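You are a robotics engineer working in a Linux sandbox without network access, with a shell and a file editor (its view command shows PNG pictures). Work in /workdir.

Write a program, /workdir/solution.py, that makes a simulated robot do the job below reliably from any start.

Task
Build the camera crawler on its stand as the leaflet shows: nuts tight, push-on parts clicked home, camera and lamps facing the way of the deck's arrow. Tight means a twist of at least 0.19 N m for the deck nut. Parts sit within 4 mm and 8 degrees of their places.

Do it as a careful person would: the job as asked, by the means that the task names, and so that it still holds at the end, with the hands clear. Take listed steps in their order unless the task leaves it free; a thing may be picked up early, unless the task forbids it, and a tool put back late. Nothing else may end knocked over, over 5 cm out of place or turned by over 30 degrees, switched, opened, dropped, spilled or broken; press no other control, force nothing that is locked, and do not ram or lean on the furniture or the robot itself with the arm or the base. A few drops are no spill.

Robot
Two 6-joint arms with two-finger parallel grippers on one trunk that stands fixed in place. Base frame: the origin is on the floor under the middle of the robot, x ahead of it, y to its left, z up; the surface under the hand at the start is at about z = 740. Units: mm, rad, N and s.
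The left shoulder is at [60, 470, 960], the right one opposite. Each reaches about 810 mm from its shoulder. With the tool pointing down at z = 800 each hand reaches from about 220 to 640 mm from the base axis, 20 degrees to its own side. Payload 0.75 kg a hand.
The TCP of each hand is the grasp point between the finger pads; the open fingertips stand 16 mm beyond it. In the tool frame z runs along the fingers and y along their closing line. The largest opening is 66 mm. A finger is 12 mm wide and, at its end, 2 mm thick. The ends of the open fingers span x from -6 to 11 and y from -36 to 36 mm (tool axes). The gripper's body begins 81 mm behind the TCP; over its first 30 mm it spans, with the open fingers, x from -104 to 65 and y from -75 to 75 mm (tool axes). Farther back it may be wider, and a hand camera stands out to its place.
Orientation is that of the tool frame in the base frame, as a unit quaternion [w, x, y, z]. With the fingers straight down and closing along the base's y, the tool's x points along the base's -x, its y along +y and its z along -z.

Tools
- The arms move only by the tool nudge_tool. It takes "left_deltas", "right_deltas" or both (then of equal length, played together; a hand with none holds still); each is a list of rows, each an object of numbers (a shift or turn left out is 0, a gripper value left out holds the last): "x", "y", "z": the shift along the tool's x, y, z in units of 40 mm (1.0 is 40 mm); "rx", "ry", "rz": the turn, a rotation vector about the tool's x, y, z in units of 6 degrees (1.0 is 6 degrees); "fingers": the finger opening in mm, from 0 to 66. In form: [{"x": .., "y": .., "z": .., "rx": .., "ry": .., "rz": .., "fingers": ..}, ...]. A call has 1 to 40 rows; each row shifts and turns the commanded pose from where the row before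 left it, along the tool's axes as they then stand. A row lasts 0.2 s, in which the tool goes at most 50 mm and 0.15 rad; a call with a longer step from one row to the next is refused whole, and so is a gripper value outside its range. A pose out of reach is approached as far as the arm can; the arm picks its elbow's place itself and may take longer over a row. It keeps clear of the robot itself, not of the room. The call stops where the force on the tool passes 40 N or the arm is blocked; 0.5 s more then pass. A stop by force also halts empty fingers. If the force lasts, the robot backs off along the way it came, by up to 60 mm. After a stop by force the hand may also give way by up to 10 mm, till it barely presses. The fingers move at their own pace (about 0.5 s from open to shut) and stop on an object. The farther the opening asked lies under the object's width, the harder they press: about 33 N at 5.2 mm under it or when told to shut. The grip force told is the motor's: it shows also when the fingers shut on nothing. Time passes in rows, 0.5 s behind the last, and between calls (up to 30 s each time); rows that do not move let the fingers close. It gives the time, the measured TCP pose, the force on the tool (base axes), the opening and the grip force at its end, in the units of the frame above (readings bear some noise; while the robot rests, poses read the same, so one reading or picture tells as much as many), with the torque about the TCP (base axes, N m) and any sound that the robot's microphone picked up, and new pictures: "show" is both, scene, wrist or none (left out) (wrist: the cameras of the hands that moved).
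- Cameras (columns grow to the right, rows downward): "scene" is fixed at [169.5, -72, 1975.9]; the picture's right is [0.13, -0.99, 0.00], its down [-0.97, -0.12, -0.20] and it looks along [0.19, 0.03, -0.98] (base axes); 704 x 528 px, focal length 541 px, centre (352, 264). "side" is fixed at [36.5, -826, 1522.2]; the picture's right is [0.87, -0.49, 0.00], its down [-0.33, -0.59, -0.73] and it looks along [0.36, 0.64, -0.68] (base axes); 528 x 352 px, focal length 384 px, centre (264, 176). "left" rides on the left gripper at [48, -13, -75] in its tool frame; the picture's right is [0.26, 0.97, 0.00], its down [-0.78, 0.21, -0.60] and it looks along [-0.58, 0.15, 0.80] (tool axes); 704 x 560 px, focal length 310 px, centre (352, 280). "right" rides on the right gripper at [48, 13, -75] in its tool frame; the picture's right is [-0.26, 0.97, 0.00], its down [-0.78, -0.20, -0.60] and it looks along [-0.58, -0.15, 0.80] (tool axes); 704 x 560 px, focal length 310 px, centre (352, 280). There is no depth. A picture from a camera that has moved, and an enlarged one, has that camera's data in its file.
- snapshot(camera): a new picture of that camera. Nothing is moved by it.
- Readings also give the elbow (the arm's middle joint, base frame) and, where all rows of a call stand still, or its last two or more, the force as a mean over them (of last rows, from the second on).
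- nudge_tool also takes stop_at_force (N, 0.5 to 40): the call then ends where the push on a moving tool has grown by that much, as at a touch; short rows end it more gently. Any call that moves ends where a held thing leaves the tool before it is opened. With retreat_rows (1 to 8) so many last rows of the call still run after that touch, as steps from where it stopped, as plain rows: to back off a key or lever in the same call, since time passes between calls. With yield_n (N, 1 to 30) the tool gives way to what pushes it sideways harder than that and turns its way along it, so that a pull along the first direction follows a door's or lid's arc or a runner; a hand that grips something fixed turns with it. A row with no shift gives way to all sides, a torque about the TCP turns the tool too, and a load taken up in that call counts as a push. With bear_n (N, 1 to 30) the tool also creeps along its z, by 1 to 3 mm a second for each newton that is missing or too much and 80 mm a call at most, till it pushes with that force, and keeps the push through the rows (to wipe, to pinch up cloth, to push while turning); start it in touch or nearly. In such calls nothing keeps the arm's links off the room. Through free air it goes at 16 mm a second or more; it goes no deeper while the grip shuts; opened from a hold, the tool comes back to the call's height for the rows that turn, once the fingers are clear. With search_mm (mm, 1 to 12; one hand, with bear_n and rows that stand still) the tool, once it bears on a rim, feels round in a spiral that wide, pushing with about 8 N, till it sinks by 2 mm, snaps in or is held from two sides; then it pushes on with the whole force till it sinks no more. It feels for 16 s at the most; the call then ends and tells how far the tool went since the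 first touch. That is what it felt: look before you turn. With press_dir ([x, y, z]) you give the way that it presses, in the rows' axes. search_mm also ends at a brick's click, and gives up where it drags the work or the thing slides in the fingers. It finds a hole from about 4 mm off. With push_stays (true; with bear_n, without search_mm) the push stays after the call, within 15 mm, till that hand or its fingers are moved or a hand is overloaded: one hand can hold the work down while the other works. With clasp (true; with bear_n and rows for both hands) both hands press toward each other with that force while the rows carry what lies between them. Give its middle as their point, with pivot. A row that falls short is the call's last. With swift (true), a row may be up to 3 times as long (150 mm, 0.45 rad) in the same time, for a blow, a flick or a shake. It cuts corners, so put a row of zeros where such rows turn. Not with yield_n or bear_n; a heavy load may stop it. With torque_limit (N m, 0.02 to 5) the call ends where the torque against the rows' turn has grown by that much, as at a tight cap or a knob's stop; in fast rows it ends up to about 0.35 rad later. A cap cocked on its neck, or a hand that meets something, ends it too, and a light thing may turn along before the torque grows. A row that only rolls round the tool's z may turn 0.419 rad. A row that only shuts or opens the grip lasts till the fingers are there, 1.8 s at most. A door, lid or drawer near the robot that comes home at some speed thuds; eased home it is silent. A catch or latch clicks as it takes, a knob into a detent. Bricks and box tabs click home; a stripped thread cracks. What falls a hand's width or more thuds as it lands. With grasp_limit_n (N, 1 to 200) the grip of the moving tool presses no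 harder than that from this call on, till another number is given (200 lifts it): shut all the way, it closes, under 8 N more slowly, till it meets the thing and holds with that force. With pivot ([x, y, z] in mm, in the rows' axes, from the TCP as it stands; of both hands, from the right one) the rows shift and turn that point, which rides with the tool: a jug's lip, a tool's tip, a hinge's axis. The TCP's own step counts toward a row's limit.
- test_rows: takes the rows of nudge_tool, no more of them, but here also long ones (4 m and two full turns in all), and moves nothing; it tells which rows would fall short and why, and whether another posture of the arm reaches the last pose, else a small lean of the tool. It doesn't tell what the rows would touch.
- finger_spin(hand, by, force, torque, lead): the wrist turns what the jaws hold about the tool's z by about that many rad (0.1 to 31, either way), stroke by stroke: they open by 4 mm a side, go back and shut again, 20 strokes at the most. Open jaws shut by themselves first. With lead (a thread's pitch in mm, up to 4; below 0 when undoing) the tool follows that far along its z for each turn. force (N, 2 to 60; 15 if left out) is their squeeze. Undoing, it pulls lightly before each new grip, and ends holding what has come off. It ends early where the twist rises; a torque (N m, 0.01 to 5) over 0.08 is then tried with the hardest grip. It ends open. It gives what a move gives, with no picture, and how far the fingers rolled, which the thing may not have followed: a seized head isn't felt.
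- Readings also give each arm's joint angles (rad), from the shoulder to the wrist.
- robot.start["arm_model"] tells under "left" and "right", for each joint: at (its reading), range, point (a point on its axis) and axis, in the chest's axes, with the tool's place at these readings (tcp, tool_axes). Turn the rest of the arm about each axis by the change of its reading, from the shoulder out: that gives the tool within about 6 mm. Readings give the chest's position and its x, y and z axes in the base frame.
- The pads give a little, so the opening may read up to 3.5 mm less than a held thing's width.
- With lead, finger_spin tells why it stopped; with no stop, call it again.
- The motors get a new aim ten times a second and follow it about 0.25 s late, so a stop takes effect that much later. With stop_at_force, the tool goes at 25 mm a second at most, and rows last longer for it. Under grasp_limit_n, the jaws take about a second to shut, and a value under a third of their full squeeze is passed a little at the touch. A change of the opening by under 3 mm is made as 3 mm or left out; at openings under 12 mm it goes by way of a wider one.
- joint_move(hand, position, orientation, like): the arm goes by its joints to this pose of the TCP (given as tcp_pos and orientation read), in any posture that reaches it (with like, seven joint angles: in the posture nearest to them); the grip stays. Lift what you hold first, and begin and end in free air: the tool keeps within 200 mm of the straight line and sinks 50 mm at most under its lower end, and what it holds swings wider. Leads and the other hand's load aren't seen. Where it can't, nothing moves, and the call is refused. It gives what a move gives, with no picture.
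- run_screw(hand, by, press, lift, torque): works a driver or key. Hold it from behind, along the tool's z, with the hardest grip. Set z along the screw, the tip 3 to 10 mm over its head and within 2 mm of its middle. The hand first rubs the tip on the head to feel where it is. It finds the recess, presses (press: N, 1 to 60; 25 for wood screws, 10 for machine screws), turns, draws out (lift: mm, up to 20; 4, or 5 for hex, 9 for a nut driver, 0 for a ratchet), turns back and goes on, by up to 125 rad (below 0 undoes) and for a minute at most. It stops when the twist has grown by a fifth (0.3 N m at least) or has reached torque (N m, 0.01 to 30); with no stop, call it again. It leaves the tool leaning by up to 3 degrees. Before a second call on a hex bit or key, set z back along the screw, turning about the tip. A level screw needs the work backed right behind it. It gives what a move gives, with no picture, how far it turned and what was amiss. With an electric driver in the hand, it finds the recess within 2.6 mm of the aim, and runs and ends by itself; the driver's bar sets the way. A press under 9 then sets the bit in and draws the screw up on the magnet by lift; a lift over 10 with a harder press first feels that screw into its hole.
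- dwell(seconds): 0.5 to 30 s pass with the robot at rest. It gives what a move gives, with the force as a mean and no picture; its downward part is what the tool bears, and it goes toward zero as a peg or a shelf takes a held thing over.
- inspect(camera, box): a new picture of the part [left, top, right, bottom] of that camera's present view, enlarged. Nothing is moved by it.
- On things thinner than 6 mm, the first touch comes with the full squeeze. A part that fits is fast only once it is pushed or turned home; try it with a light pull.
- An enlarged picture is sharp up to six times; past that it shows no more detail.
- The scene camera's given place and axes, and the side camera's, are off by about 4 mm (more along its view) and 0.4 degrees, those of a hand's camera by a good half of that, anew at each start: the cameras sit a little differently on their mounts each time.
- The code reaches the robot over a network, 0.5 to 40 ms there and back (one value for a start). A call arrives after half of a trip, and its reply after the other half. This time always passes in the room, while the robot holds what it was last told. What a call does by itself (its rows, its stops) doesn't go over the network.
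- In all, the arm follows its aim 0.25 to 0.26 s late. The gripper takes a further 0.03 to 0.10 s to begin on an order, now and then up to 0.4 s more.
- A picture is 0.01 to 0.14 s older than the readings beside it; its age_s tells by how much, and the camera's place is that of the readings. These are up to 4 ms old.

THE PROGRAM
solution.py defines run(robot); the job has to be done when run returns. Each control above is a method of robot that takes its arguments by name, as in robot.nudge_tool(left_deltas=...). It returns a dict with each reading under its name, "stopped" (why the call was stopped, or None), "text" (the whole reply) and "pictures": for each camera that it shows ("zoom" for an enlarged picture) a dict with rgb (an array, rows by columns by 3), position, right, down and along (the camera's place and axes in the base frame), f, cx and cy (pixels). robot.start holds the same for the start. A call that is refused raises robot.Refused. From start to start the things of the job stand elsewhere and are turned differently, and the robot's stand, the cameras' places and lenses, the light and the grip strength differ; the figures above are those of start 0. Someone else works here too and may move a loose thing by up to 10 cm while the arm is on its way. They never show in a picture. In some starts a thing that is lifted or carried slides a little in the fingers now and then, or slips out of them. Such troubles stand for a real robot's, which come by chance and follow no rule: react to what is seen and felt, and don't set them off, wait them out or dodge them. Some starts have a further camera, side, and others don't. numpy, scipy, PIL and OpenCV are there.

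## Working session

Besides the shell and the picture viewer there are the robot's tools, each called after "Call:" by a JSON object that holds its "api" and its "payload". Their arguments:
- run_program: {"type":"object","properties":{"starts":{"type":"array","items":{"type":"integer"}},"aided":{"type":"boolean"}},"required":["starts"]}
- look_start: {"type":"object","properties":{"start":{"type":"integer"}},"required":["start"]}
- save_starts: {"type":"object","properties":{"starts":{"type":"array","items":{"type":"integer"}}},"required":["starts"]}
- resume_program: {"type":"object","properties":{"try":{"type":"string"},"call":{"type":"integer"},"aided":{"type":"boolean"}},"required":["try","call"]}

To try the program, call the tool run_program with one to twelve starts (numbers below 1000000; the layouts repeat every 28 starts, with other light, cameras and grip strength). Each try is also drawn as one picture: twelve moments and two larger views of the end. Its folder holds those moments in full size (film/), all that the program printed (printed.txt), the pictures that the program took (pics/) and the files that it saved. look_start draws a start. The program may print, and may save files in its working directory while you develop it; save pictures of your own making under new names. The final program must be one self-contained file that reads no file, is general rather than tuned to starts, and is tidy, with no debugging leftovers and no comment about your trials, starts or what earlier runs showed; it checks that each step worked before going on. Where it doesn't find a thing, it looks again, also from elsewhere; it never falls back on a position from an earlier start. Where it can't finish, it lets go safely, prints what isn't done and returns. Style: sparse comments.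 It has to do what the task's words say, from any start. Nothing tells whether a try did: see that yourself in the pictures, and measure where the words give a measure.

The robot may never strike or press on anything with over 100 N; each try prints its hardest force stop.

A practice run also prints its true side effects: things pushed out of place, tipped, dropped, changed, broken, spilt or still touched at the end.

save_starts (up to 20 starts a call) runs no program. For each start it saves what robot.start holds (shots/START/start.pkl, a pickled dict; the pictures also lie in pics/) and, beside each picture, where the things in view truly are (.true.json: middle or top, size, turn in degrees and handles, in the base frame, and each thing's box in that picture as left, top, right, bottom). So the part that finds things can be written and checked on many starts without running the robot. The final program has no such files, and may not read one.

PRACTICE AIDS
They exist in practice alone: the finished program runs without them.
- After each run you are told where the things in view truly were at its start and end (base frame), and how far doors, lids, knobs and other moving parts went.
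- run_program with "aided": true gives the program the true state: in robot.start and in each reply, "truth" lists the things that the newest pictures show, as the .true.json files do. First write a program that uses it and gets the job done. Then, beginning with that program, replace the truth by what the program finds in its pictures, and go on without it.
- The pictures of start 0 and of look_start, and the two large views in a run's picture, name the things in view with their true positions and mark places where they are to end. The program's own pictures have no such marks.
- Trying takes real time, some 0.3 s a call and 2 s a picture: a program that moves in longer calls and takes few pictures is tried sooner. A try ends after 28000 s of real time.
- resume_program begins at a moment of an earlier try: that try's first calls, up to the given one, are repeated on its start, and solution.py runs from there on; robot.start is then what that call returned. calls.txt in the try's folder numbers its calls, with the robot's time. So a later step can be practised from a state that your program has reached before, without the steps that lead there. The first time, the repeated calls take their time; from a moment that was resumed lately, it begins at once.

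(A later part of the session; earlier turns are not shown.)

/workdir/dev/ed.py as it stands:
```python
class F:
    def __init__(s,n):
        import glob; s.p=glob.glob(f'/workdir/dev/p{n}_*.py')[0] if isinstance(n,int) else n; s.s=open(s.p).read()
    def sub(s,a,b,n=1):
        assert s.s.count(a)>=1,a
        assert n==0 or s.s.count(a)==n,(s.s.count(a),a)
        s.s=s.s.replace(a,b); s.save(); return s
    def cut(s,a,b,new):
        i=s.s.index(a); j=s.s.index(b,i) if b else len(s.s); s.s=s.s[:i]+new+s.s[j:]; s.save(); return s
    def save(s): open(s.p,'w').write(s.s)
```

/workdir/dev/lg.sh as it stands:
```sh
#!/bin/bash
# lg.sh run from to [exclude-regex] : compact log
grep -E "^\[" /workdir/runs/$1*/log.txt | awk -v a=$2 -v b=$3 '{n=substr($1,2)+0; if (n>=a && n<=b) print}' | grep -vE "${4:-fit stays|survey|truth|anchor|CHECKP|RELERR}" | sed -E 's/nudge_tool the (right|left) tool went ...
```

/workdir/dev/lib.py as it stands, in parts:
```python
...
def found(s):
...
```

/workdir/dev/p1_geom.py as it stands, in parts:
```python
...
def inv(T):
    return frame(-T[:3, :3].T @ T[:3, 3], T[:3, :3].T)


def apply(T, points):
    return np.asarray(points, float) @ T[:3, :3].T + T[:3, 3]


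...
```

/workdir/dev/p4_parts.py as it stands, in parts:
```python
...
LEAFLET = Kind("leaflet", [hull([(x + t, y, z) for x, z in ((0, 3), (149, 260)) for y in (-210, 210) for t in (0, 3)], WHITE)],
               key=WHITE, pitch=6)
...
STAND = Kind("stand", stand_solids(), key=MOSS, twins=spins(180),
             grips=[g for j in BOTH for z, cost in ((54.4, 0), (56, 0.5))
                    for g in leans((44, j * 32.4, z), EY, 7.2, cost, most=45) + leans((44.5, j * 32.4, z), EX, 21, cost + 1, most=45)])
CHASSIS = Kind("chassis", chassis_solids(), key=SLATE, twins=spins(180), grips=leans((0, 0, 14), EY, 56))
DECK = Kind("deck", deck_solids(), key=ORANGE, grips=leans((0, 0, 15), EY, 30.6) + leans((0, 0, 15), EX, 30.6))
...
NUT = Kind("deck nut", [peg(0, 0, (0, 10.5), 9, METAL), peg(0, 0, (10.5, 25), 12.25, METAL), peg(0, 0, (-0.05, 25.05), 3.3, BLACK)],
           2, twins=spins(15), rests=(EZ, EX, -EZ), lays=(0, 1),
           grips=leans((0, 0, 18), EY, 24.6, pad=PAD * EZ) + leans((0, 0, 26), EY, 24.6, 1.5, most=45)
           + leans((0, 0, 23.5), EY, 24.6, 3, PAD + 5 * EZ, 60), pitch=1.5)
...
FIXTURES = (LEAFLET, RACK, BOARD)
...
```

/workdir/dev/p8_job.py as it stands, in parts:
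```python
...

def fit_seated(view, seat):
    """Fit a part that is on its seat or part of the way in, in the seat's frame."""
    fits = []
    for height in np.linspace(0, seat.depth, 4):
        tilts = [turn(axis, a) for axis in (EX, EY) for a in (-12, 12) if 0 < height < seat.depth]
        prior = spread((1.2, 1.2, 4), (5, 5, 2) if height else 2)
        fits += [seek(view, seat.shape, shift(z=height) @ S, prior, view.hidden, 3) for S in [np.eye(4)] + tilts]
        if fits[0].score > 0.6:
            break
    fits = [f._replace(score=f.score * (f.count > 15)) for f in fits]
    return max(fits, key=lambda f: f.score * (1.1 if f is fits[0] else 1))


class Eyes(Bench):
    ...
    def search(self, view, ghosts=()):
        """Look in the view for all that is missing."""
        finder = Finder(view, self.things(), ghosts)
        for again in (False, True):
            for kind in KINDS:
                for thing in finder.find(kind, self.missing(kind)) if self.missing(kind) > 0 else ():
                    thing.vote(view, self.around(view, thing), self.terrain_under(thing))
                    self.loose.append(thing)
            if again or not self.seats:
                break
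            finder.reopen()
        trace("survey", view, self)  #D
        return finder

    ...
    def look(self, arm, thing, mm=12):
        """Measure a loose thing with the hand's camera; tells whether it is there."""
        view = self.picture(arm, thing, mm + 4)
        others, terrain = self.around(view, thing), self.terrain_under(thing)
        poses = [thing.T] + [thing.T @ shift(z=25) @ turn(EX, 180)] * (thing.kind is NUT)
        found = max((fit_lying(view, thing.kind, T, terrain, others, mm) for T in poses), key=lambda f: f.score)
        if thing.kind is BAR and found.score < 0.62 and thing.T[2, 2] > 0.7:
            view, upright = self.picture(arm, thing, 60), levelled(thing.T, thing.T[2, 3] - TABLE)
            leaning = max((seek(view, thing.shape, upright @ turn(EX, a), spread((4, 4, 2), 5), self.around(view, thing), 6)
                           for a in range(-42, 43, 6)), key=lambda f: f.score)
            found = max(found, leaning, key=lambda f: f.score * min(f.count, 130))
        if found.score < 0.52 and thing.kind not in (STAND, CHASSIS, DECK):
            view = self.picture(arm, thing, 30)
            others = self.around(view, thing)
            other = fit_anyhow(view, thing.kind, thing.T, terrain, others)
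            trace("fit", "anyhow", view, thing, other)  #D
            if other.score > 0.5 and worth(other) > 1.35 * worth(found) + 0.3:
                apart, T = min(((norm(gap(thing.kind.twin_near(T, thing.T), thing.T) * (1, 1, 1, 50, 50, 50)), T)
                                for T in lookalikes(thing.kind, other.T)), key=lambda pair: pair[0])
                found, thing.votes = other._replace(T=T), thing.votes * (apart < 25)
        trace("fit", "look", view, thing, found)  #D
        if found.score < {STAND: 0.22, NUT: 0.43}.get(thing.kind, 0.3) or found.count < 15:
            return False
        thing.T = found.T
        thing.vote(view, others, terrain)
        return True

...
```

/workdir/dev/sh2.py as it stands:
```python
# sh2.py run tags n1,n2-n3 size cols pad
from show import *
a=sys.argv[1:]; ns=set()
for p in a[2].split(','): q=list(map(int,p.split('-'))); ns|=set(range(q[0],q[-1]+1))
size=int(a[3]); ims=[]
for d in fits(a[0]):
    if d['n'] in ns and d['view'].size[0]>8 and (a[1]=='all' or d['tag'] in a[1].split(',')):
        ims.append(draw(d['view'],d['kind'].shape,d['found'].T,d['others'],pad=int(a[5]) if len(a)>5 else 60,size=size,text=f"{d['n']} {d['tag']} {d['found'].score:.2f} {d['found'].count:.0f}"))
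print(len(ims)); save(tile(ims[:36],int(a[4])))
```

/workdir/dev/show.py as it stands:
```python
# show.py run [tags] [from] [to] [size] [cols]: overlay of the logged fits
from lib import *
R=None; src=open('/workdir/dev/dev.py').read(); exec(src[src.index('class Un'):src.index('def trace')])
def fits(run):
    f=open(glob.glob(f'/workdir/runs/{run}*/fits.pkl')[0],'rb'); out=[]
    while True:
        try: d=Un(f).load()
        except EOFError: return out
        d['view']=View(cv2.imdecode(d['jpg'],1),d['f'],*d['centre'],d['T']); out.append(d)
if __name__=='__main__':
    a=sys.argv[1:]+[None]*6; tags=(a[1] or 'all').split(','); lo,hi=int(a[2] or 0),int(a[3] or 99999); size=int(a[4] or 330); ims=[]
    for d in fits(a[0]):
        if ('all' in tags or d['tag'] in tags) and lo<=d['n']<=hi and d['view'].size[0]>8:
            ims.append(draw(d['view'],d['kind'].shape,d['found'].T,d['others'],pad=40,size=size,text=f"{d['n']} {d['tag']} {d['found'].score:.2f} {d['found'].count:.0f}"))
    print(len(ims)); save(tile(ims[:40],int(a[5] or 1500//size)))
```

```bash
cd /workdir/dev && python3 - <<'E'
from ed import *
F(8).sub("if found.score < 0.52 and thing.kind not in (STAND, CHASSIS, DECK):","if found.score < 0.52 and thing.kind not in (STAND, CHASSIS, DECK, NUT):")
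F(8).sub("""                    self.loose.append(thing)
            if again""","""                    self.loose.append(thing)
                    if kind is LEAFLET:
                        self.loose = [t for t in self.loose if t.kind in FIXTURES or not printed_on(thing, t)]
            if again""")
F(8).sub("""def fit_seated(view, seat):""","""def printed_on(leaflet, thing):
    x, y, _ = apply(inv(leaflet.T), thing.middle)
    return x > 0 and abs(y) < 230


def fit_seated(view, seat):""")
E
sed -n 108,116p p4_parts.py; bash lg.sh 062_start2041 1375 1460 "stays|survey|truth|anchor|CHECKP|RELERR" 140 | grep -v "^\[14[0-4].*down" | head -70; grep TROUBLE ../runs/062_start204[01]/log.txt | cut -c1-260
```

```text
SIX_WAYS = (EZ, EY, -EY, EX, -EX, -EZ)
LEAFLET = Kind("leaflet", [hull([(x + t, y, z) for x, z in ((0, 3), (149, 260)) for y in (-210, 210) for t in (0, 3)], WHITE)],
               key=WHITE, pitch=6)
RACK = Kind("parts rack", rack_solids(), key=WOOD, pitch=4)
BOARD = Kind("board", [box((-167, 167), (-128, 128), (0, 9), WOOD),
                       *(box((x - 5, x + 5), (-106, -22), (9, 18), WOOD) for x in (-8, 132))], key=WOOD, pitch=4)
STAND = Kind("stand", stand_solids(), key=MOSS, twins=spins(180),
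[1376] base deck 0.59 274 [0.6 0.2 -0. -0. 0. -0.] at [362.4 26. 829.8] 
[1377] seated roll bar 0.40 183 [0.1 0.4 0.4 0.1 0. -0.1]
[1377] seated roll bar 0.24 201 [-2.2 3.8 7.3 2.9 2.2 -0.9]
[1377] agreement 0.40 [0.1 0.4 0.4 0.1 0. -0.1]
[1379] base deck 0.62 240 [0.2 0.4 -0.1 -0. -0. -0.] at [362.6 26.4 829.7] 
[1380] seated roll bar 0.39 203 [0.2 0.3 0.3 0.1 -0.1 -0.3]
[1380] seated roll bar 0.22 215 [1.6 2.7 7.1 1.4 -0.8 0.4]
[1380] agreement 0.40 [0.2 0.3 0.3 0.1 -0.1 -0.3]
[1382] base deck 0.53 215 [-0.1 -0.2 -0.2 -0. -0. 0.] at [362.5 26.2 829.6] 
[1383] seated roll bar 0.53 115 [0.3 0.3 0.5 -0. -0.2 -0.2]
[1385] look roll bar 0.83 93 [-1.6 1.7 -0.1 -0.1 -0. -0.3] at [463.8 -258.6 748.9] 
[1393] pinch 8.40 10 [1.3 -0.1 0.8 0.2 -0.1 0.1]
[1396] held roll bar 0.85 25 [-0.2 -1.3 -0. 0.5 0.3 0.5] at [461.8 -258. 806.5] 
[1398] held roll bar 0.72 26 [0.3 -0.1 0.5 -0.1 0.3 0.1] at [344.7 -55.7 909.6] 
[1399] base deck 0.49 175 [0.1 0.4 -0.1 -0. 0. 0.] at [362.6 26.6 829.7] 
[1403] held roll bar 0.40 25 [1.7 -0.7 -0.5 0. 0.8 0.4] at [369.9 67. 853.4] 
[1404] heldfar roll bar 0.55 38 [34.3 -0.9 27.8 0.3 33.6 0.5] at [412.6 60.5 856.] 
[1405] base deck 0.56 88 [0.7 0.3 0.1 -0. -0. 0.3] at [363.4 26.8 829.9] 
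[1405] TROUBLE a pose is out of reach 
[1407] held roll bar 0.57 29 [-32.4 6.6 -29. -2.8 -33.7 -3.] at [361.8 52.2 884.5] 
[1409] held roll bar 0.74 33 [2.3 -1.1 2.5 0.1 2. 0.8] at [481. -255.8 786.3] 
[1410] lower 18 [6.5 3.9 4.6 -0.1 -1. 0.2] (array([3.2, 2.5, -0.9]), 'right', array([0.7 , 0.29, 2.11, -1.47, 0.45, -1.16]), array([462., -2
[1411] lower 18 [3.8 2.3 5. 0.3 -0.8 0.] (array([1.1, 1.5, -0.5]), 'right', array([0.7 , 0.28, 2.13, -1.46, 0.44, -1.16]), array([459., -256
[1432] base deck 0.58 293 [-0.8 -1.4 0.1 0. -0. -0.3] at [362.6 25.5 829.9] 
[1433] seated deck 0.55 307 [0. -0. 0. -0. -0. 0.]
[1436] look roll bar 0.84 91 [-0.4 0.2 -0. 0. -0. -0.6] at [463.4 -258.4 748.9] 
[1445] pinch 8.40 10 [0.6 1.7 1.1 0.1 -0.3 0.3]
[1448] held roll bar 0.85 28 [0.1 0.8 0.6 -0.3 0.3 -0.5] at [463.9 -260.3 807.] 
[1450] held roll bar 0.70 28 [2.1 -0.8 1.7 0.1 1.4 0.6] at [237.6 4.2 909.4] 
[1451] base deck 0.55 219 [-0. 1. -0. -0. -0. 0.1] at [362.5 26.5 829.8] 
[1455] held roll bar 0.36 30 [0.6 1.9 -0.1 -0.6 0.4 -1.2] at [369.4 64.9 853.4] 
[1456] heldfar roll bar 0.54 38 [31.4 -0.1 25.8 -0.2 32. 0.2] at [409.4 61. 855.6] 
[1457] base deck 0.43 105 [0.5 -0.1 0.1 0. 0. 0.1] at [363.1 26.4 829.9] 
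[1457] TROUBLE a pose is out of reach 
[1459] held roll bar 0.53 44 [0.1 -0.5 0.7 0.3 0.2 -0.] at [403.4 54.5 877.1] 
../runs/062_start2040/log.txt:[1449] TROUBLE the right arm was stopped: out of reach @ ['advance', 'fit_next', 'insert', '<genexpr>', 'peck', 'reach', 'trim', 'follow', 'send'] 
../runs/062_start2041/log.txt:[1405] TROUBLE a pose is out of reach @ ['advance', 'fit_next', 'insert', '<genexpr>', 'peck', 'reach', 'line', 'solve'] 
../runs/062_start2041/log.txt:[1457] TROUBLE a pose is out of reach @ ['advance', 'fit_next', 'insert', '<genexpr>', 'peck', 'reach', 'line', 'solve'] 
../runs/062_start2041/log.txt:[1586] TROUBLE the roll bar is not home @ ['advance', 'finish'] 
```

```bash
cd /workdir/dev && python3 sh2.py 062_start2041 held,heldfar 1396,1403-1404,1455-1456,1459 400 3 40; bash lg.sh 062_start2041 1459 1600 "stays|survey|truth|anchor|CHECKP|RELERR|down|hover" 120 | head -70
```

```text
6
[1459] held roll bar 0.53 44 [0.1 -0.5 0.7 0.3 0.2 -0.] at [403.4 54.5 877.1] 
[1461] held roll bar 0.48 46 [-0.9 0.5 -0.5 -0.4 -0.6 0.2] at [471.2 -259.8 782.3] 
[1462] lower 18 [3.9 2.3 3.7 0.2 -0.5 0.6] (array([1.7, 1.2, 0.3]), 'right', array([0.54, 0.4 , 1.68, -0.21, 0.89, -2.5]
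[1482] base deck 0.59 279 [-0.6 -0.8 0.1 0. -0. -0.2] at [362.5 25.6 829.9] 
[1483] seated deck 0.56 295 [-0. -0. -0. -0. 0. 0.]
[1486] look roll bar 0.56 208 [5.5 -3.5 -21.4 -1.9 -0.8 -0.9] at [420. -269.5 755.8] 
[1488] look roll bar 0.70 206 [0.3 -0.3 -0.2 -0.5 -0.9 0.1] at [420.3 -269.8 755.6] 
[1495] pinch 8.40 10 [-0.3 -0.1 -0.4 0. 0. 0.1]
[1498] held roll bar 0.80 125 [0.2 -0.2 -0.9 0.1 -0.4 0.] at [420.7 -269.2 808.4] 
[1500] held roll bar 0.76 124 [0.1 -0.1 0.1 0.2 -0.4 -0.] at [503.9 -381.5 770.8] 
[1509] look roll bar 0.73 92 [-0.2 1.1 0. 0. 0.2 0.6] at [501.8 -382.9 740.] 
[1516] pinch 8.40 10 [-0. 0.3 1. -0. 0.1 0.2]
[1519] held roll bar 0.74 26 [-0.2 -0.1 0.9 0. 0.1 -0.1] at [500.9 -383. 793.3] 
[1521] held roll bar 0.68 27 [-0.2 -0.3 0.8 -0.1 -0.5 0.2] at [455.9 -50.7 914.5] 
[1522] base deck 0.41 190 [-0.2 0.5 0.2 -0. -0. -0.1] at [362.3 26.1 830.] 
[1526] held roll bar 0.49 28 [0.9 2.5 -0.3 -0.6 0.3 -1.6] at [368.9 63.5 852.9] 
[1527] base deck 0.64 71 [0.8 0.1 0. -0. 0. 0.4] at [363.1 26.2 829.8] 
[1535] held roll bar 0.66 24 [-3.7 -8.1 -6.1 4. -3.8 3.3] at [363.9 74.7 835.1] 
[1535] seen roll bar [-5.5 8.8 1.3 5.9 2.7 0.8] w8.40
[1539] held roll bar 0.46 31 [4.4 11.4 6.3 -5.9 3.5 -4.4] at [440.1 -45.8 976.5] 
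[1540] heldfar roll bar 0.54 27 [0.6 0. 1.7 0.1 -0.2 -0.1] at [435.7 -33.5 975.4] 
[1540] heldfar roll bar 0.55 27 [1.3 -0. 3.2 0.2 2.1 -0.1] at [437.4 -33.8 975.] 
[1540] heldfar roll bar 0.48 28 [3.8 7.8 7.4 -4. 5.3 -3.1] at [440.6 -42.5 974.5] 
[1541] base deck 0.64 101 [-0.7 -0.3 -0. 0. -0. -0.3] at [362.4 25.9 829.8] 
[1546] held roll bar 0.58 33 [-0.6 0.6 -0.9 0.1 -0.4 -0.6] at [367.7 65. 853.7] 
[1547] base deck 0.51 69 [0.6 0.2 -0.1 -0. 0. 0.3] at [363. 26.2 829.7] 
[1554] held roll bar 0.63 24 [-6.7 2.3 -7.7 0.1 -6.7 -2.1] at [359.7 65.3 836.] 
[1554] seen roll bar [-9.8 -0.8 2.2 0.2 6.2 2.4] w8.40
[1558] held roll bar 0.59 27 [4. -2.3 3.8 0.3 3.6 1.8] at [448.2 -100.2 979.2] 
[1559] base deck 0.52 179 [-0.7 0.1 -0.1 -0. -0. -0.2] at [362.2 26.3 829.7] 
[1562] held roll bar 0.63 27 [-0.3 0.4 -0.4 -0.1 -0.5 -0.3] at [367.6 65.1 854.2] 
[1563] base deck 0.47 64 [0.8 0. -0.2 0. 0. 0.1] at [363. 26.3 829.6] 
[1569] held roll bar 0.71 29 [0.1 1.4 -0.1 -0.6 -0.1 -0.6] at [369.7 66.2 837.8] 
[1569] seen roll bar [0.6 0.3 4.2 -0.4 -0.5 0.3] w8.40
[1575] base deck 0.43 89 [-0.6 -0.5 0.1 -0. -0. -0.2] at [362.4 25.8 829.9] 
[1576] seated roll bar 0.13 146 [0.4 -0.1 5.3 0.7 -12.9 0.5]
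[1576] seated roll bar 0.21 137 [-16. -16.1 -0.7 -5. 4.9 15.7]
[1576] agreement 0.21 [-16. -16.1 -0.7 -5. 4.9 15.7]
[1578] base deck 0.47 68 [0.5 0.2 0.1 0. 0. 0.3] at [362.9 26. 829.9] 
[1579] seated roll bar 0.18 148 [0.9 -0. 5.3 0.7 10.5 -0.9]
[1579] seated roll bar 0.19 149 [-20.5 -1.9 14.9 5.1 2.5 3.2]
[1579] agreement 0.16 [-20.5 -1.9 14.9 5.1 2.5 3.2]
[1582] base deck 0.66 215 [-0.5 -0.1 -0.1 -0. 0. -0.1] at [362.4 25.9 829.7] 
[1583] seated roll bar 0.13 213 [-0.3 -0. 8.4 -0.9 -1. -0.2]
[1583] seated roll bar 0.21 203 [13.8 7.9 22.8 -2.7 -1.1 -4.4]
[1583] agreement 0.14 [-20.5 -1.9 14.9 5.1 2.5 3.2]
[1585] base deck 0.56 376 [-0.1 0. -0.3 0. 0. -0.] at [362.4 25.9 829.5] 
[1586] seated deck 0.55 377 [-0. -0. -0. 0.2 -0.2 -0.]
[1586] TROUBLE the roll bar is not home 
```

View /workdir/pics/m.png

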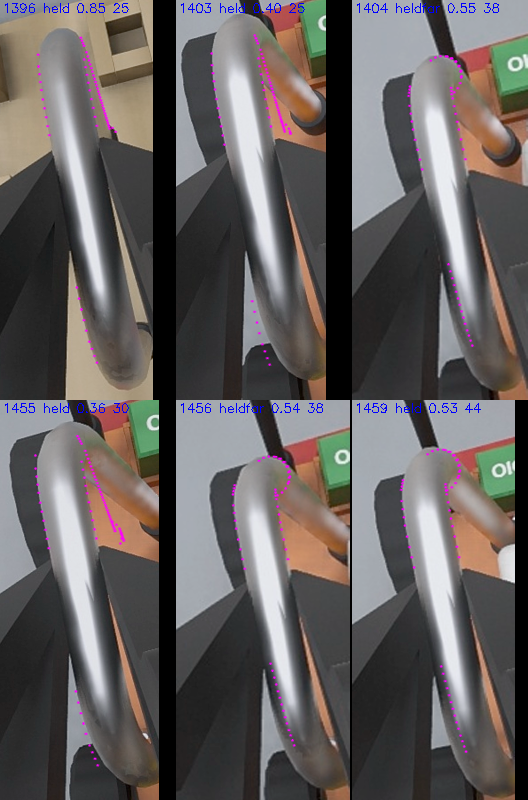

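```bash
cd /workdir/dev && python3 sh2.py 062_start2041 held 1398,1403,1407,1409,1455,1459,1461,1526 420 4 130
```

```text
8
```

View /workdir/pics/m.png

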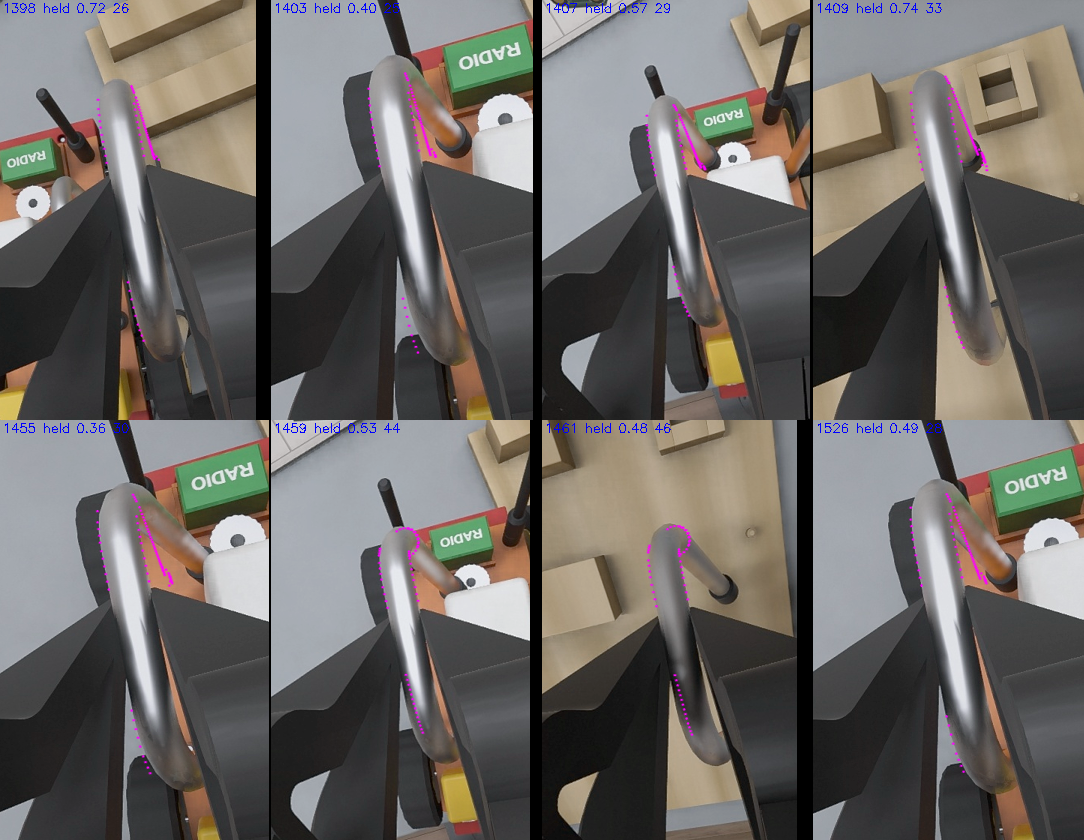

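```bash
cd /workdir/dev && sed -n '1,/^class Bench/p' p7_plan.py
```

```text
# ---------------------------------------------------------------- planning

RELAY = 7.0
SWING = 95.0
RESERVE = 0.2
TABS = np.array([(i * 44, j * 32.4, 54.4) for i, j in grid(BOTH, BOTH)])
SKEWS = (0, -15, 15, -30, 30)
EXACT = ((0,), (0,), (0,))
HELD_ABOVE = {BUMPER: 14.0, NUT: 6.0}


class Seat(Thing):
    """A part in its place on the crawler; depth is how far it goes into what takes it."""

    def __init__(self, step, kind, base, place, depth):
        super().__init__(kind, base.T @ place)
        self.on_stand = place if base.on_stand is None else base.on_stand @ place
        self.step, self.base, self.depth = step, base, depth
        self.push_on, self.filled, self.threaded, self.fast, self.done = 6 < step < 10, False, False, False, False

    @property
    def entry(self):
        return self.T @ shift(z=HELD_ABOVE.get(self.kind, 0))

    def holds(self, off, highest):
        """Whether a part with this pose over the seat is in its place."""
        return -5 < off[2, 3] < highest and angle(off[:3, 2], EZ) < 4.5 and norm(off[:2, 3]) < 3.5

    def astray(self, off):
        """Whether a part with this pose over the seat lies too far off for a push to bring it home."""
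        most_tilt, highest = {WHEEL: (13, np.inf), RECEIVER: (8, 4.5)}.get(self.kind, (np.inf, np.inf))
        return norm(off[:2, 3]) > 7 or angle(off[:3, 2], EZ) > most_tilt or off[2, 3] > highest


def seats_on(stand):
    chassis = Seat(2, CHASSIS, stand, shift(z=46), 10)
    deck = Seat(5, DECK, chassis, shift(z=43.8), 17.5)
    return [chassis,
            *(Seat(3, WHEEL, chassis, shift(i * 78, j * 24.7, 24) @ turn(EZ, 90 - 90 * j), 16) for i in BOTH for j in BOTH),
            Seat(4, BATTERY, chassis, shift(z=27.5), 12),
            *(Seat(4, BUMPER, chassis, shift(i * 113, 0, 10), 15.5) for i in BOTH),
            deck,
            *(Seat(6, NUT, deck, shift(i * 50, 0, 4), 13.5) for i in BOTH),
            Seat(7, RECEIVER, deck, shift(-83, 0, 16), 6),
            Seat(7, CAMERA, deck, shift(z=4), 18),
            *(Seat(8, LAMP, deck, shift(82, j * 30, 4), 11) for j in BOTH),
            *(Seat(9, ANTENNA, deck, shift(-86, j * 38, 4), 11.5) for j in BOTH),
            *(Seat(10, BAR, deck, shift(0, j * 40, 4), 11.2) for j in BOTH)]


def block_points(xs, ys, zs, pitch):
    axes = [np.linspace(a, b, 2 + int(abs(b - a) / pitch)) for a, b in (xs, ys, zs)]
    points = np.array(list(itertools.product(*axes)))
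    return points[((points == points.min(0)) | (points == points.max(0))).any(1)]


BLOCKS = (((-28, 28), (-76, 76), (-112, -81)), ((28, 66), (-30, 30), (-115, -62)),
          ((-106, -55), (-26, 26), (-153, -92)), ((-40, 40), (-40, 40), (-235, -112)))
BODY = np.vstack([block_points(*block, pitch) for block, pitch in zip(BLOCKS, (14, 14, 14, 22))])
BODY_CORNERS = np.vstack([block_points(*block, 55) for block in BLOCKS])


@lru_cache
def finger_points(opening):
    points = []
    for back in (0, 3, 6, 10, 14, 19, 25, 32, 40, 50, 60, 72, 84, 96):
        xs = np.linspace(max(-1.6 - 0.37 * back, -27), min(9 + 0.2 * back, 23) + 10 * (55 < back < 75), 4 + back // 14)
        ys = np.linspace(min(0.09 * back, 5), min(1.6 + 0.47 * back, 28), 2 + back // 25)
        points += [(x, s * (opening / 2 + y), 16.5 - back) for x in xs for y in ys for s in BOTH]
    return np.array(points)


def parked(side):
    p = np.array([70, 210.0 * SIDES[side], 1050])
    out = p - shoulder(side)
    return frame(p, rot(EZ * np.arctan2(out[1], out[0])) @ rot(EY * np.pi))


def spread_out(poses, points):
    return points @ np.swapaxes(poses[..., :3, :3], -1, -2) + poses[..., None, :3, 3]


def crowding(terrain, tools, opening):
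    """The cost of how near the gripper comes to the terrain in these poses; infinite where it does more than brush it."""
    fingers, body = spread_out(tools, finger_points(round(opening))), spread_out(tools, BODY)
    least = terrain.room(fingers, 1)
    cost = np.where((least > -0.6) & (terrain.room(body, 9) > 4), 6.0 * (least < 1.2), np.inf)
    return cost + 2.0 * (terrain.room(fingers, 3) < 1.2) + 0.6 * (terrain.room(fingers, 6) < 1.2) + (terrain.room(body, 18) < 12)


def strain(arm, tools, lift=0.0, reserve=0.0):
    """The cost of the arm's posture for these poses; infinite where it can't take them, with that reserve
    in the elbow, or can't rise so far from them."""
    q = arm.inverse(tools) - arm.offsets
    bend, wrist = q[..., 2] - ELBOW_BEND, q[..., 4]
    tilt = np.arccos(np.clip(-tools[..., 2, 2], -1, 1))
    near_limits = np.maximum([q[..., 1] - 1.15, 0.6 - bend, 0.6 - wrist, wrist - 1.85], 0)
    cost = 2.2 * tilt ** 2 + 0.02 * q[..., 5] ** 2 + np.tensordot((900, 30, 25, 25), near_limits ** 2, 1)
    able = (q[..., 1] < 1.212 - 0.4 * reserve) & (bend > 0.3 + reserve) & (bend < 2.45) & (wrist > 0.3) & (wrist < 2.05)
    able &= (np.abs(q[..., 3]) < 2) & (np.abs(q[..., 5]) < 2.92)
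    able &= np.linalg.norm(tools[..., :2, 3] - HAND * tools[..., :2, 2] - parked(arm.side)[:2, 3] * (1, -1), axis=-1) > 170
    if lift:
        q = arm.inverse(shift(z=lift) @ tools) - arm.offsets
        able &= (q[..., 2] - ELBOW_BEND > 0.22 + reserve) & (q[..., 4] > 0.22) & (q[..., 4] < 2.08) & (np.abs(q[..., 5]) < 3)
    return np.where(able, cost, np.inf)


def stretch(poses):
    """How far across the table the poses lie from the nearer shoulder."""
    return np.min([np.linalg.norm(poses[..., :2, 3] - shoulder(side)[:2], axis=-1) for side in SIDES], 0)


def raised(arm, T, height):
    """The pose lifted, and drawn in or stood up as far as the arm then needs."""
    T = shift(z=height) @ T
    out = unit((T[:3, 3] - shoulder(arm.side)) * (1, 1, 0))
    for _ in range(60):
        q = arm.inverse(T) - arm.offsets
        if not q[2] - ELBOW_BEND > 0.28:
            T = frame(-4 * out) @ T
        elif not 0.28 < q[4] < 2.09 or abs(q[3]) > 2.1:
            T = moved(T, np.r_[0, 0, 0, np.cross(EZ, out) * (0.04 if q[4] < 2 else -0.04)])
        else:
            break
    return T


@lru_cache(maxsize=None)
def clears(kind, hold, opening, up):
    """Whether the open gripper, at this pose on the thing, clears the thing itself, also on its way up."""
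    points = apply(np.reshape(hold, (4, 4)), np.vstack([finger_points(opening), BODY]))
    points = np.vstack([points + h * unit(up) for h in ((0, 8, 18, 30, 50) if any(up) else (0,))])
    points = points[np.linalg.norm(points - kind.shape.middle, axis=1) < kind.shape.reach + 3]
    return bool(len(points) == 0 or kind.shape.distance(points).min() > 0.9)


@lru_cache
def sound_grips(kind):
    return np.array([clears(kind, tuple(T.ravel()), round(width + 3), (0, 0, 0)) for T, width in zip(kind.grips, kind.widths)])


def way_up(tool):
    """Upward, square to the closing line."""
    return unit(EZ - tool[2, 1] * tool[:3, 1])


def way_out(kind, part, tool):
    """The way of the open fingers to and from a grip; along them where they would catch in a roll bar's arch."""
    hooked = kind is BAR and abs(part[2, 2]) > 0.7 and abs(tool[:3, 1] @ part[:3, 0]) > 0.7
    return -tool[:3, 2] if hooked else way_up(tool)


def grips_at(kind, places, tweaks=EXACT):
    """For each way to hold a thing at these places from above: the place, the grip, the thing's pose, the tool's and a cost.
    The tweaks skew the fingers, which then turn the thing as they shut, lean them and draw them back."""
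    parts = (np.array(places).reshape(-1, 1, 4, 4) @ kind.twins).reshape(-1, 4, 4)
    rise = np.einsum("pi,gij->pgj", parts[:, 2, :3], kind.grips[:, :3, :3])
    p, g = np.nonzero((rise[..., 2] < 0.1) & (np.abs(rise[..., 1]) < 0.87) & sound_grips(kind))
    tweaks = np.array(list(itertools.product(*tweaks)))
    p, g, (skew, lean, back) = np.repeat(p, len(tweaks)), np.repeat(g, len(tweaks)), np.tile(tweaks, (len(p), 1)).T
    holds = kind.grips[g] @ frame(PAD)
    if lean.any():
        holds[:, :3, :3] = holds[:, :3, :3] @ Rotation.from_rotvec(np.outer(lean * DEG, EY)).as_matrix()
        holds[:, :3, 3] -= back[:, None] * holds[:, :3, 2]
        k = (back == 0) | (kind.shape.distance(holds[:, :3, 3] + 4 * holds[:, :3, 2]) < 0)
        p, g, skew, lean, back, holds = (a[k] for a in (p, g, skew, lean, back, holds))
    tools = parts[p] @ holds
    tools[:, :3, :3] = Rotation.from_rotvec(np.outer(skew * DEG, EZ)).as_matrix() @ tools[:, :3, :3]
    tools = tools @ frame(-PAD)
    corners = np.array([(x, y, z) for xs, ys, z in (((-1.6, 9), (-12, 12), 16.5), ((-28, 66), (-30, 30), -62),
                                                    ((-106, 28), (-30, 30), -92)) for x, y in grid(xs, ys)])
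    k = (tools[:, 2, :3] @ corners.T + tools[:, 2, 3:]).min(1, initial=1e9) > TABLE + 1.5
    costs = 6 * tools[:, 2, 1] ** 2 + kind.grip_costs[g] + (skew / 14) ** 2 + np.abs(lean) / 8 + back / 2
    return p[k] // len(kind.twins), g[k], parts[p[k]], tools[k], costs[k]


def access(terrain, kind, grip, part, tool, letting_go=False):
    """The cost of getting the open gripper to that grip or away from it, and the opening to do it with."""
    way = way_out(kind, part, tool)
    hold, up = tuple((inv(part) @ tool).round(2).ravel()), tuple(np.round(4 * way @ part[:3, :3]))
    poses, best = np.array([tool, frame(30 * way) @ tool]), (np.inf, WIDEST)
    for spare, cost in ((14, 0), (24, 0.1), (7, 0.7), (3.4, 1.5))[:3 + letting_go]:
        opening = round(min(WIDEST, kind.widths[grip] + spare))
        if cost < best[0]:
            cost += crowding(terrain, poses, opening).max()
            if cost < best[0] and clears(kind, hold, opening, up):
                best = cost, opening
    return best


Option = namedtuple("Option", "arm grip hold part tool")


class Options:
    """The ways in which the arms could hold a thing at some places, with costs that are checked when needed."""

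    def __init__(self, arms, kind, places, terrain, seated=False, tweaks=EXACT, reserve=0.0):
        self.arms, self.kind, self.terrain, self.seated = arms, kind, terrain, seated
        place, grip, part, tool, costs = grips_at(kind, places, tweaks)
        costs = np.array([strain(arm, tool, 30, reserve) for arm in arms]) + costs
        k = np.flatnonzero(np.isfinite(costs).any(0))
        costs[:, k[terrain.room(spread_out(tool[k], BODY_CORNERS), 9) <= 4]] = np.inf
        self.arm, k = np.nonzero(np.isfinite(costs))
        self.place, self.grip, self.part, self.tool = place[k], grip[k], part[k], tool[k]
        self.cost, self.checked = costs[self.arm, k], np.zeros(len(k), bool)
        self.hold = self.arm * len(kind.grips) + self.grip

    def check(self, i):
        """Add the cost of crowding to that option, once; tells whether it rose."""
        if self.checked[i]:
            return False
        extra = access(self.terrain, self.kind, self.grip[i], self.part[i], self.tool[i], self.seated)[0]
        self.cost[i] += extra
        self.checked[i] = True
        return extra > 0

    def least(self):
        while len(self.cost) and self.check(self.cost.argmin()):
            pass
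        return self.cost.min(initial=np.inf)

    def by_hold(self):
        for i in np.flatnonzero(self.cost < self.least() + RELAY):
            self.check(i)
        return least_by(self.hold, len(self.arms) * len(self.kind.grips), self.cost)[0]

    def __getitem__(self, i):
        return Option(self.arms[self.arm[i]], self.grip[i], self.hold[i], self.part[i], self.tool[i])


def least_by(group, count, costs):
    """For each group its least cost and the index that has it."""
    best, which = np.full(count, np.inf), np.zeros(count, int)
    np.minimum.at(best, group, costs)
    k = np.flatnonzero(costs == best[group])
    which[group[k]] = k
    return best, which


Route = namedtuple("Route", "cost pick put relays")


def best_route(start, goal, last=None, earlier=None, relays=(0,)):
    """The cheapest chain of grips from start to goal, by way of so many places: the last, and earlier ones. Gives its first leg."""
    holds = len(start.arms) * len(start.kind.grips)
    between = [None, last] + [earlier or last] * max(relays)
    relays = [n for n in relays if all(len(options.cost) for options in between[1:n + 1])]
    while len(start.cost) and relays:
        levels, rests = [least_by(goal.hold, holds, goal.cost)], [None]
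        for way in between[1:max(relays) + 1]:
            rests.append(least_by(way.place, way.place.max() + 1, way.cost + levels[-1][0][way.hold]))
            levels.append(least_by(way.hold, holds, RELAY + way.cost + rests[-1][0][way.place]))
        totals = np.array([start.cost + levels[n][0][start.hold] for n in relays])
        n, i = np.unravel_index(totals.argmin(), totals.shape)
        if not np.isfinite(totals[n, i]):
            break
        links, hold = [(start, i)], start.hold[i]
        for level in range(relays[n], 0, -1):
            down = levels[level][1][hold]
            up = rests[level][1][between[level].place[down]]
            links += [(between[level], down), (between[level], up)]
            hold = between[level].hold[up]
        links.append((goal, levels[0][1][hold]))
        if not any([options.check(k) for options, k in links]):
            return Route(totals[n, i], start[i], links[1][0][links[1][1]], relays[n])
    return None


def cost_of(route):
    return route.cost if route else 100.0


def free_places(arms, kind, terrain, ground, many=False):
    """Poses on clear, level ground in which a thing of that kind can be put down: some for both arms, some roomy for each."""
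    def clearance(free):
        return 4 * cv2.distanceTransform(free.astype(np.uint8), cv2.DIST_L2, 5)

    def best_spots(radius):
        spots, picked = ground_spots[ground_spots[:, 3] > radius + 6], []
        far = np.array([np.linalg.norm(spots[:, :2] - shoulder(arm.side)[:2], axis=1) for arm in arms])
        tight = 2 * np.maximum(radius + 20 - spots[:, 3], 0) + 2 * np.maximum(radius + 45 - spots[:, 4], 0)
        tight += 2 * np.maximum(np.abs(spots[:, 1]) - 580, 0)
        for cost, count in ((far.max(0), 7), *((np.abs(d - 450) + 0.1 * far.max(0) - np.minimum(spots[:, 4], 130), 4) for d in far)):
            cost = cost + tight / (1 + 3 * many)
            for _ in range(min(count * (1 + 2 * many), len(spots))):
                picked.append(spots[cost.argmin(), :3])
                cost[np.linalg.norm(spots[:, :2] - picked[-1][:2], axis=1) < 60 - 30 * many] += 1000
        return picked

    heights, ground_spots = cv2.dilate(terrain.heights, np.ones((3, 3)))[::4, ::4], []
    for level in (TABLE, TABLE + 9):
        flat, roomy = clearance((np.abs(heights - level) < 1) & ground[::4, ::4]), clearance(heights < level + 10)
        ground_spots += [(*(AREA_LO + (4 * i, 4 * j)), level, flat[i, j], roomy[i, j]) for i, j in np.argwhere(flat > 15)
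                         if i % (3 - many) == j % (3 - many) == 0]
    ground_spots, places = np.reshape(ground_spots, (-1, 5)), []
    for rest in kind.lays:
        spots = best_spots(max(np.linalg.norm(apply(rest, kind.shape.skin)[:, :2], axis=1).max(), 12))
        places += [frame(spot) @ way for way in kind.ways(rest, range(0, 360, 30)) for spot in spots]
    return places


def clear_path(arm, terrain, goal, opening):
    """Joint waypoints to the goal pose that keep the hand and its load off the terrain."""
    points = np.vstack([finger_points(round(max(opening, arm.width)))[::3], BODY])
    if arm.load:
        points = np.vstack([points, apply(arm.hold, arm.load.shape.skin[::3])])

    def room(a, b):
        n = 2 + int(np.abs((b - a) * (550, 500, 450, 250, 250, 120)).max() / 12)
        return terrain.room(spread_out(np.array([arm.forward(q) for q in np.linspace(a, b, n)]), points), 18).min()

    ends, best = ((arm.pose, arm.q), (goal, arm.solve(goal))), (-np.inf, None)
    for level in (0, 830, 870, 910, 950, 1000, 1060, 1130):
        ups = [arm.inverse(raised(arm, T, level - T[2, 3])) if level > T[2, 3] + 8 else q for T, q in ends]
        if not np.isnan(ups).any():
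            path = [up for up, (_, q) in zip(ups, ends) if up is not q] + [ends[1][1]]
            best = max(best, (room(*ups), path), key=lambda b: b[0])
            if best[0] > 22:
                break
    if best[0] < -5:
        raise Trouble("there is no clear path")
    return best[1]


def towed(T, tab, goals):
    """The stand's poses when that tab is drawn straight to each of the goals; it swings round like a trailer."""
    lever, ways = complex(*(T[:3, :3] @ tab)[:2]), (goals - apply(T, tab)[:2]) @ (1, 1j)
    before = np.angle(ways / lever)
    after = 2 * np.arctan(np.tan(before / 2) * np.exp(-abs(ways * lever) / (SWING ** 2 + abs(lever) ** 2)))
    poses = np.tile(T, (len(goals), 1, 1))
    poses[:, :3, :3] = Rotation.from_rotvec(np.outer(before - after, EZ)).as_matrix() @ T[:3, :3]
    poses[:, :2, 3] = goals - (poses[:, :3, :3] @ tab)[:, :2]
    return poses


def towing_way(T, tab, goal):
    start = apply(T, tab)[:2]
    return towed(T, tab, np.linspace(start, goal, 2 + int(norm(goal - start) / 20)))


def best_tow(arms, terrain, way, tab):
    """The arm, the grip and the tool's poses that draw the stand farthest along that way; None if it can't be brought to its end."""
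    best = (np.inf, None)
    for _, grip, pose, tool, cost in zip(*grips_at(STAND, way[:1])):
        path = way @ inv(way[0]) @ tool
        for arm in arms if norm(apply(tool, PAD) - apply(way[0], tab)) < 5 else ():
            out = (path[:, :2, 3] - shoulder(arm.side)[:2]) @ (1, 1j)
            costs = cost + strain(arm, path, 25) + 3 * ((out / (out[-1] - out[0] + 1e-6)).imag * abs(out[-1] - out[0]) * abs(out) / 580 ** 2) ** 2
            costs[1:][np.abs(np.diff(arm.inverse(path)[:, 5])) > 1] = np.inf
            if np.isfinite(costs[:2]).all():
                costs += access(terrain, STAND, grip, pose, tool)[0] + crowding(terrain, path, STAND.widths[grip] + 12)
                n = np.isfinite(np.cumsum(costs)).sum()
                if n >= min(4, len(way)):
                    best = min(best, (costs[:n].mean() + 20 * (1 - n / len(way)) + 5 * (n < len(way)), (arm, grip, path[:n])),
                               key=lambda b: b[0])
    done = best[1] and len(best[1][2])
    return best[1] if done and (done == len(way) or best_tow(arms, terrain, way[done - 1:], tab)) else None


def within(poses, points, xs, ys):
    """For each pose, whether any of the points lies over the rectangle of these half sizes round it."""
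    local = (points[:, :2] - poses[:, None, :2, 3]) @ poses[:, :2, :2]
    return (np.abs(local) < (xs, ys)).all(-1).any(-1)


def swept(way, thing):
    """Whether the stand would meet the thing on that way."""
    points = apply(thing.T, thing.shape.skin)
    return len(way) > 2 and within(way, points, 99, 62).any() or within(way[-1:], points, 100, 60).any()


def good_stations(bench):
    """Poses of the stand in which the arms can build the crawler with little handling, the best first, each with the tow that gets it there."""
    def beside(way):
        return Terrain([t for t in bench.things(stand) if t.kind in FIXTURES or not swept(way, t)])

    arms, stand, terrain = bench.arms, bench.stand, bench.terrain_of_fixtures()
    goals = np.array(grid(range(250, 640, 18), range(-320, 400, 18)), float)
    stations = np.concatenate([[stand.T], *(towed(stand.T, tab, goals) for tab in TABS)])
    tabs = np.r_[TABS[:1], np.repeat(TABS, len(goals), 0)]
    foot = spread_out(stations, np.array([(x, y, 0) for x, y in grid(np.linspace(-85, 85, 9), (-48, 0, 48))]))
    free = (terrain.under(foot, 12) < TABLE + 1).all(1) & lookup(cv2.erode(bench.ground, np.ones((41, 41))), foot).all(1)
    free &= stations[:, 0, 3] - np.abs(stations[:, 0, :2]) @ (125, 70) > TRUNK_FRONT + 30
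    free[0] = True
    stations, tabs = stations[free], tabs[free]
    ways = stations[:, :3, 3] - stand.T[:3, 3]
    pushed = np.maximum(-(ways * (tabs @ stand.T[:3, :3].T)).sum(1), 0) / 55
    costs = np.tile(np.r_[0, 4 + 4 * bench.tows + np.linalg.norm(ways[1:], axis=1) / 100 + pushed[1:] / 25], 2)
    stations, tabs = np.r_[stations, stations @ turn(EZ, 180)], np.r_[tabs, tabs]
    picks = {}
    for part in bench.parts:
        pick = bench.ways_to_take(part, bench.things()).by_hold()
        spots = bench.places(part.kind, bench.things())
        again = np.minimum(least_by(spots.hold, len(pick), spots.cost)[0], 20)
        picks.setdefault(part.kind, []).append(np.minimum(pick, RELAY + again + min(pick.min(), 10)))
        outline_points = apply(part.T, part.shape.skin[::1 + len(part.shape.skin) // 40])
        costs += (0.8 * RELAY + 30 * (pick.min() > 10)) * within(stations, outline_points, 150, 105)
    model = Thing(STAND, shift(500, 0, TABLE))
    seats = seats_on(model)
    for n, seat in enumerate(seats):
        built = Terrain([model, *seats[:n]])
        _, grips, poses, tools, fixed = grips_at(seat.kind, [seat.entry])
        fixed += [access(built, seat.kind, *option, True)[0] if option[2][2, 2] < (-0.99 if seat.kind is NUT else -0.45) else np.inf
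                  for option in zip(grips, poses, tools)]
        k, best = np.isfinite(fixed), np.full((len(picks.get(seat.kind, [0])), len(stations)), 100.0)
        for arm, holds in zip(arms, np.split(np.array(picks.get(seat.kind, [np.zeros(2 * len(seat.kind.grips))])), 2, 1)):
            for tool, grip, cost in zip(inv(model.T) @ tools[k], grips[k], fixed[k]):
                best = np.minimum(best, strain(arm, stations @ tool, 30, RESERVE) + cost + holds[:, grip, None])
        costs += best.mean(0) + (seat.kind is NUT) * np.maximum(stretch(stations @ seat.on_stand) - 550, 0) / 5
    rim = np.array([(x, y, 0) for x, y in grid(np.linspace(-85, 85, 18), (-48, 48))])
    offered = []
    for i in np.argsort(costs):
        if any(norm(gap(stations[i], T) * (1, 1, 1, 100, 100, 100)) < 35 for T in offered):
            continue
        way = towing_way(stand.T, tabs[i], apply(stations[i % (len(tabs) // 2)], tabs[i])[:2])
        stays = i % (len(tabs) // 2) == 0
        if stays or (terrain.under(spread_out(way[2:], rim), 4) < TABLE + 1).all() and best_tow(arms, beside(way), way, tabs[i]):
            trace("station", stations[i], costs[i], costs.min())  #D
            offered.append(stations[i])
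            yield stations[i], None if stays else (tabs[i], apply(way[-1], tabs[i])[:2])


class Bench:
```

```bash
cd /workdir/dev && cat t50.py | head -20; cat show.py | head -30; ls ../runs/062_start2041/ck1[345]*.pkl | tr '\n' ' '
```

```text
from t30 import *
import time
run,n,kn=sys.argv[1],int(sys.argv[2]),sys.argv[3]
b=ck(run,n); kind=next(k for k in KINDS if k.name.startswith(kn))
def tl(T): return round(angle(T[:3,2],-EZ))
def show(name,o):
    for i in range(len(o.cost)): o.check(i)
    k=np.flatnonzero(np.isfinite(o.cost)); print(name,len(o.cost),len(k),sorted({(int(o.arm[i]),int(o.grip[i]),tl(o.tool[i])) for i in k})[:24])
    return set(o.hold[k])
for t in [t for t in b.parts if t.kind is kind]:
  print('PART',t.middle,t.T[2,:3],t.votes,t.sure)
  for x in b.empty_seats(kind):
    print(x.middle,[round(norm((x.middle-shoulder(a.side))[:2])) for a in b.arms]); g=show('goal',b.goal([x]))
    t0=time.time(); r=b.routes([t],[x],b.things())[0][0]; print('route',r and (r.cost,r.relays,r.pick.arm.side,r.pick.grip,r.put.part[:3,3]),time.time()-t0)
  st=show('start',b.ways_to_take(t,b.things())); P=b.places(t.kind,b.things(t)); pl=show('places',P)
  print(g&st,g&pl,len(st&pl))
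  print(sorted({tuple(p[:3,3].round(-1)[:2].tolist()) for p in P.part}))
# show.py run [tags] [from] [to] [size] [cols]: overlay of the logged fits
from lib import *
R=None; src=open('/workdir/dev/dev.py').read(); exec(src[src.index('class Un'):src.index('def trace')])
def fits(run):
    f=open(glob.glob(f'/workdir/runs/{run}*/fits.pkl')[0],'rb'); out=[]
    while True:
        try: d=Un(f).load()
        except EOFError: return out
        d['view']=View(cv2.imdecode(d['jpg'],1),d['f'],*d['centre'],d['T']); out.append(d)
if __name__=='__main__':
    a=sys.argv[1:]+[None]*6; tags=(a[1] or 'all').split(','); lo,hi=int(a[2] or 0),int(a[3] or 99999); size=int(a[4] or 330); ims=[]
    for d in fits(a[0]):
        if ('all' in tags or d['tag'] in tags) and lo<=d['n']<=hi and d['view'].size[0]>8:
            ims.append(draw(d['view'],d['kind'].shape,d['found'].T,d['others'],pad=40,size=size,text=f"{d['n']} {d['tag']} {d['found'].score:.2f} {d['found'].count:.0f}"))
    print(len(ims)); save(tile(ims[:40],int(a[5] or 1500//size)))
../runs/062_start2041/ck1301.pkl ../runs/062_start2041/ck1326.pkl ../runs/062_start2041/ck1329.pkl ../runs/062_start2041/ck1341.pkl ../runs/062_start2041/ck1365.pkl ../runs/062_start2041/ck1374.pkl ../runs/062_start2041/ck1383.pkl ../runs/062_start2041/ck142.pkl ../runs/062_start2041/ck1507.pkl ../runs/062_start2041/ck1530.pkl ../runs/062_start2041/ck1550.pkl ../runs/062_start2041/ck1565.pkl ../runs/062_start2041/ck1573.pkl 
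```

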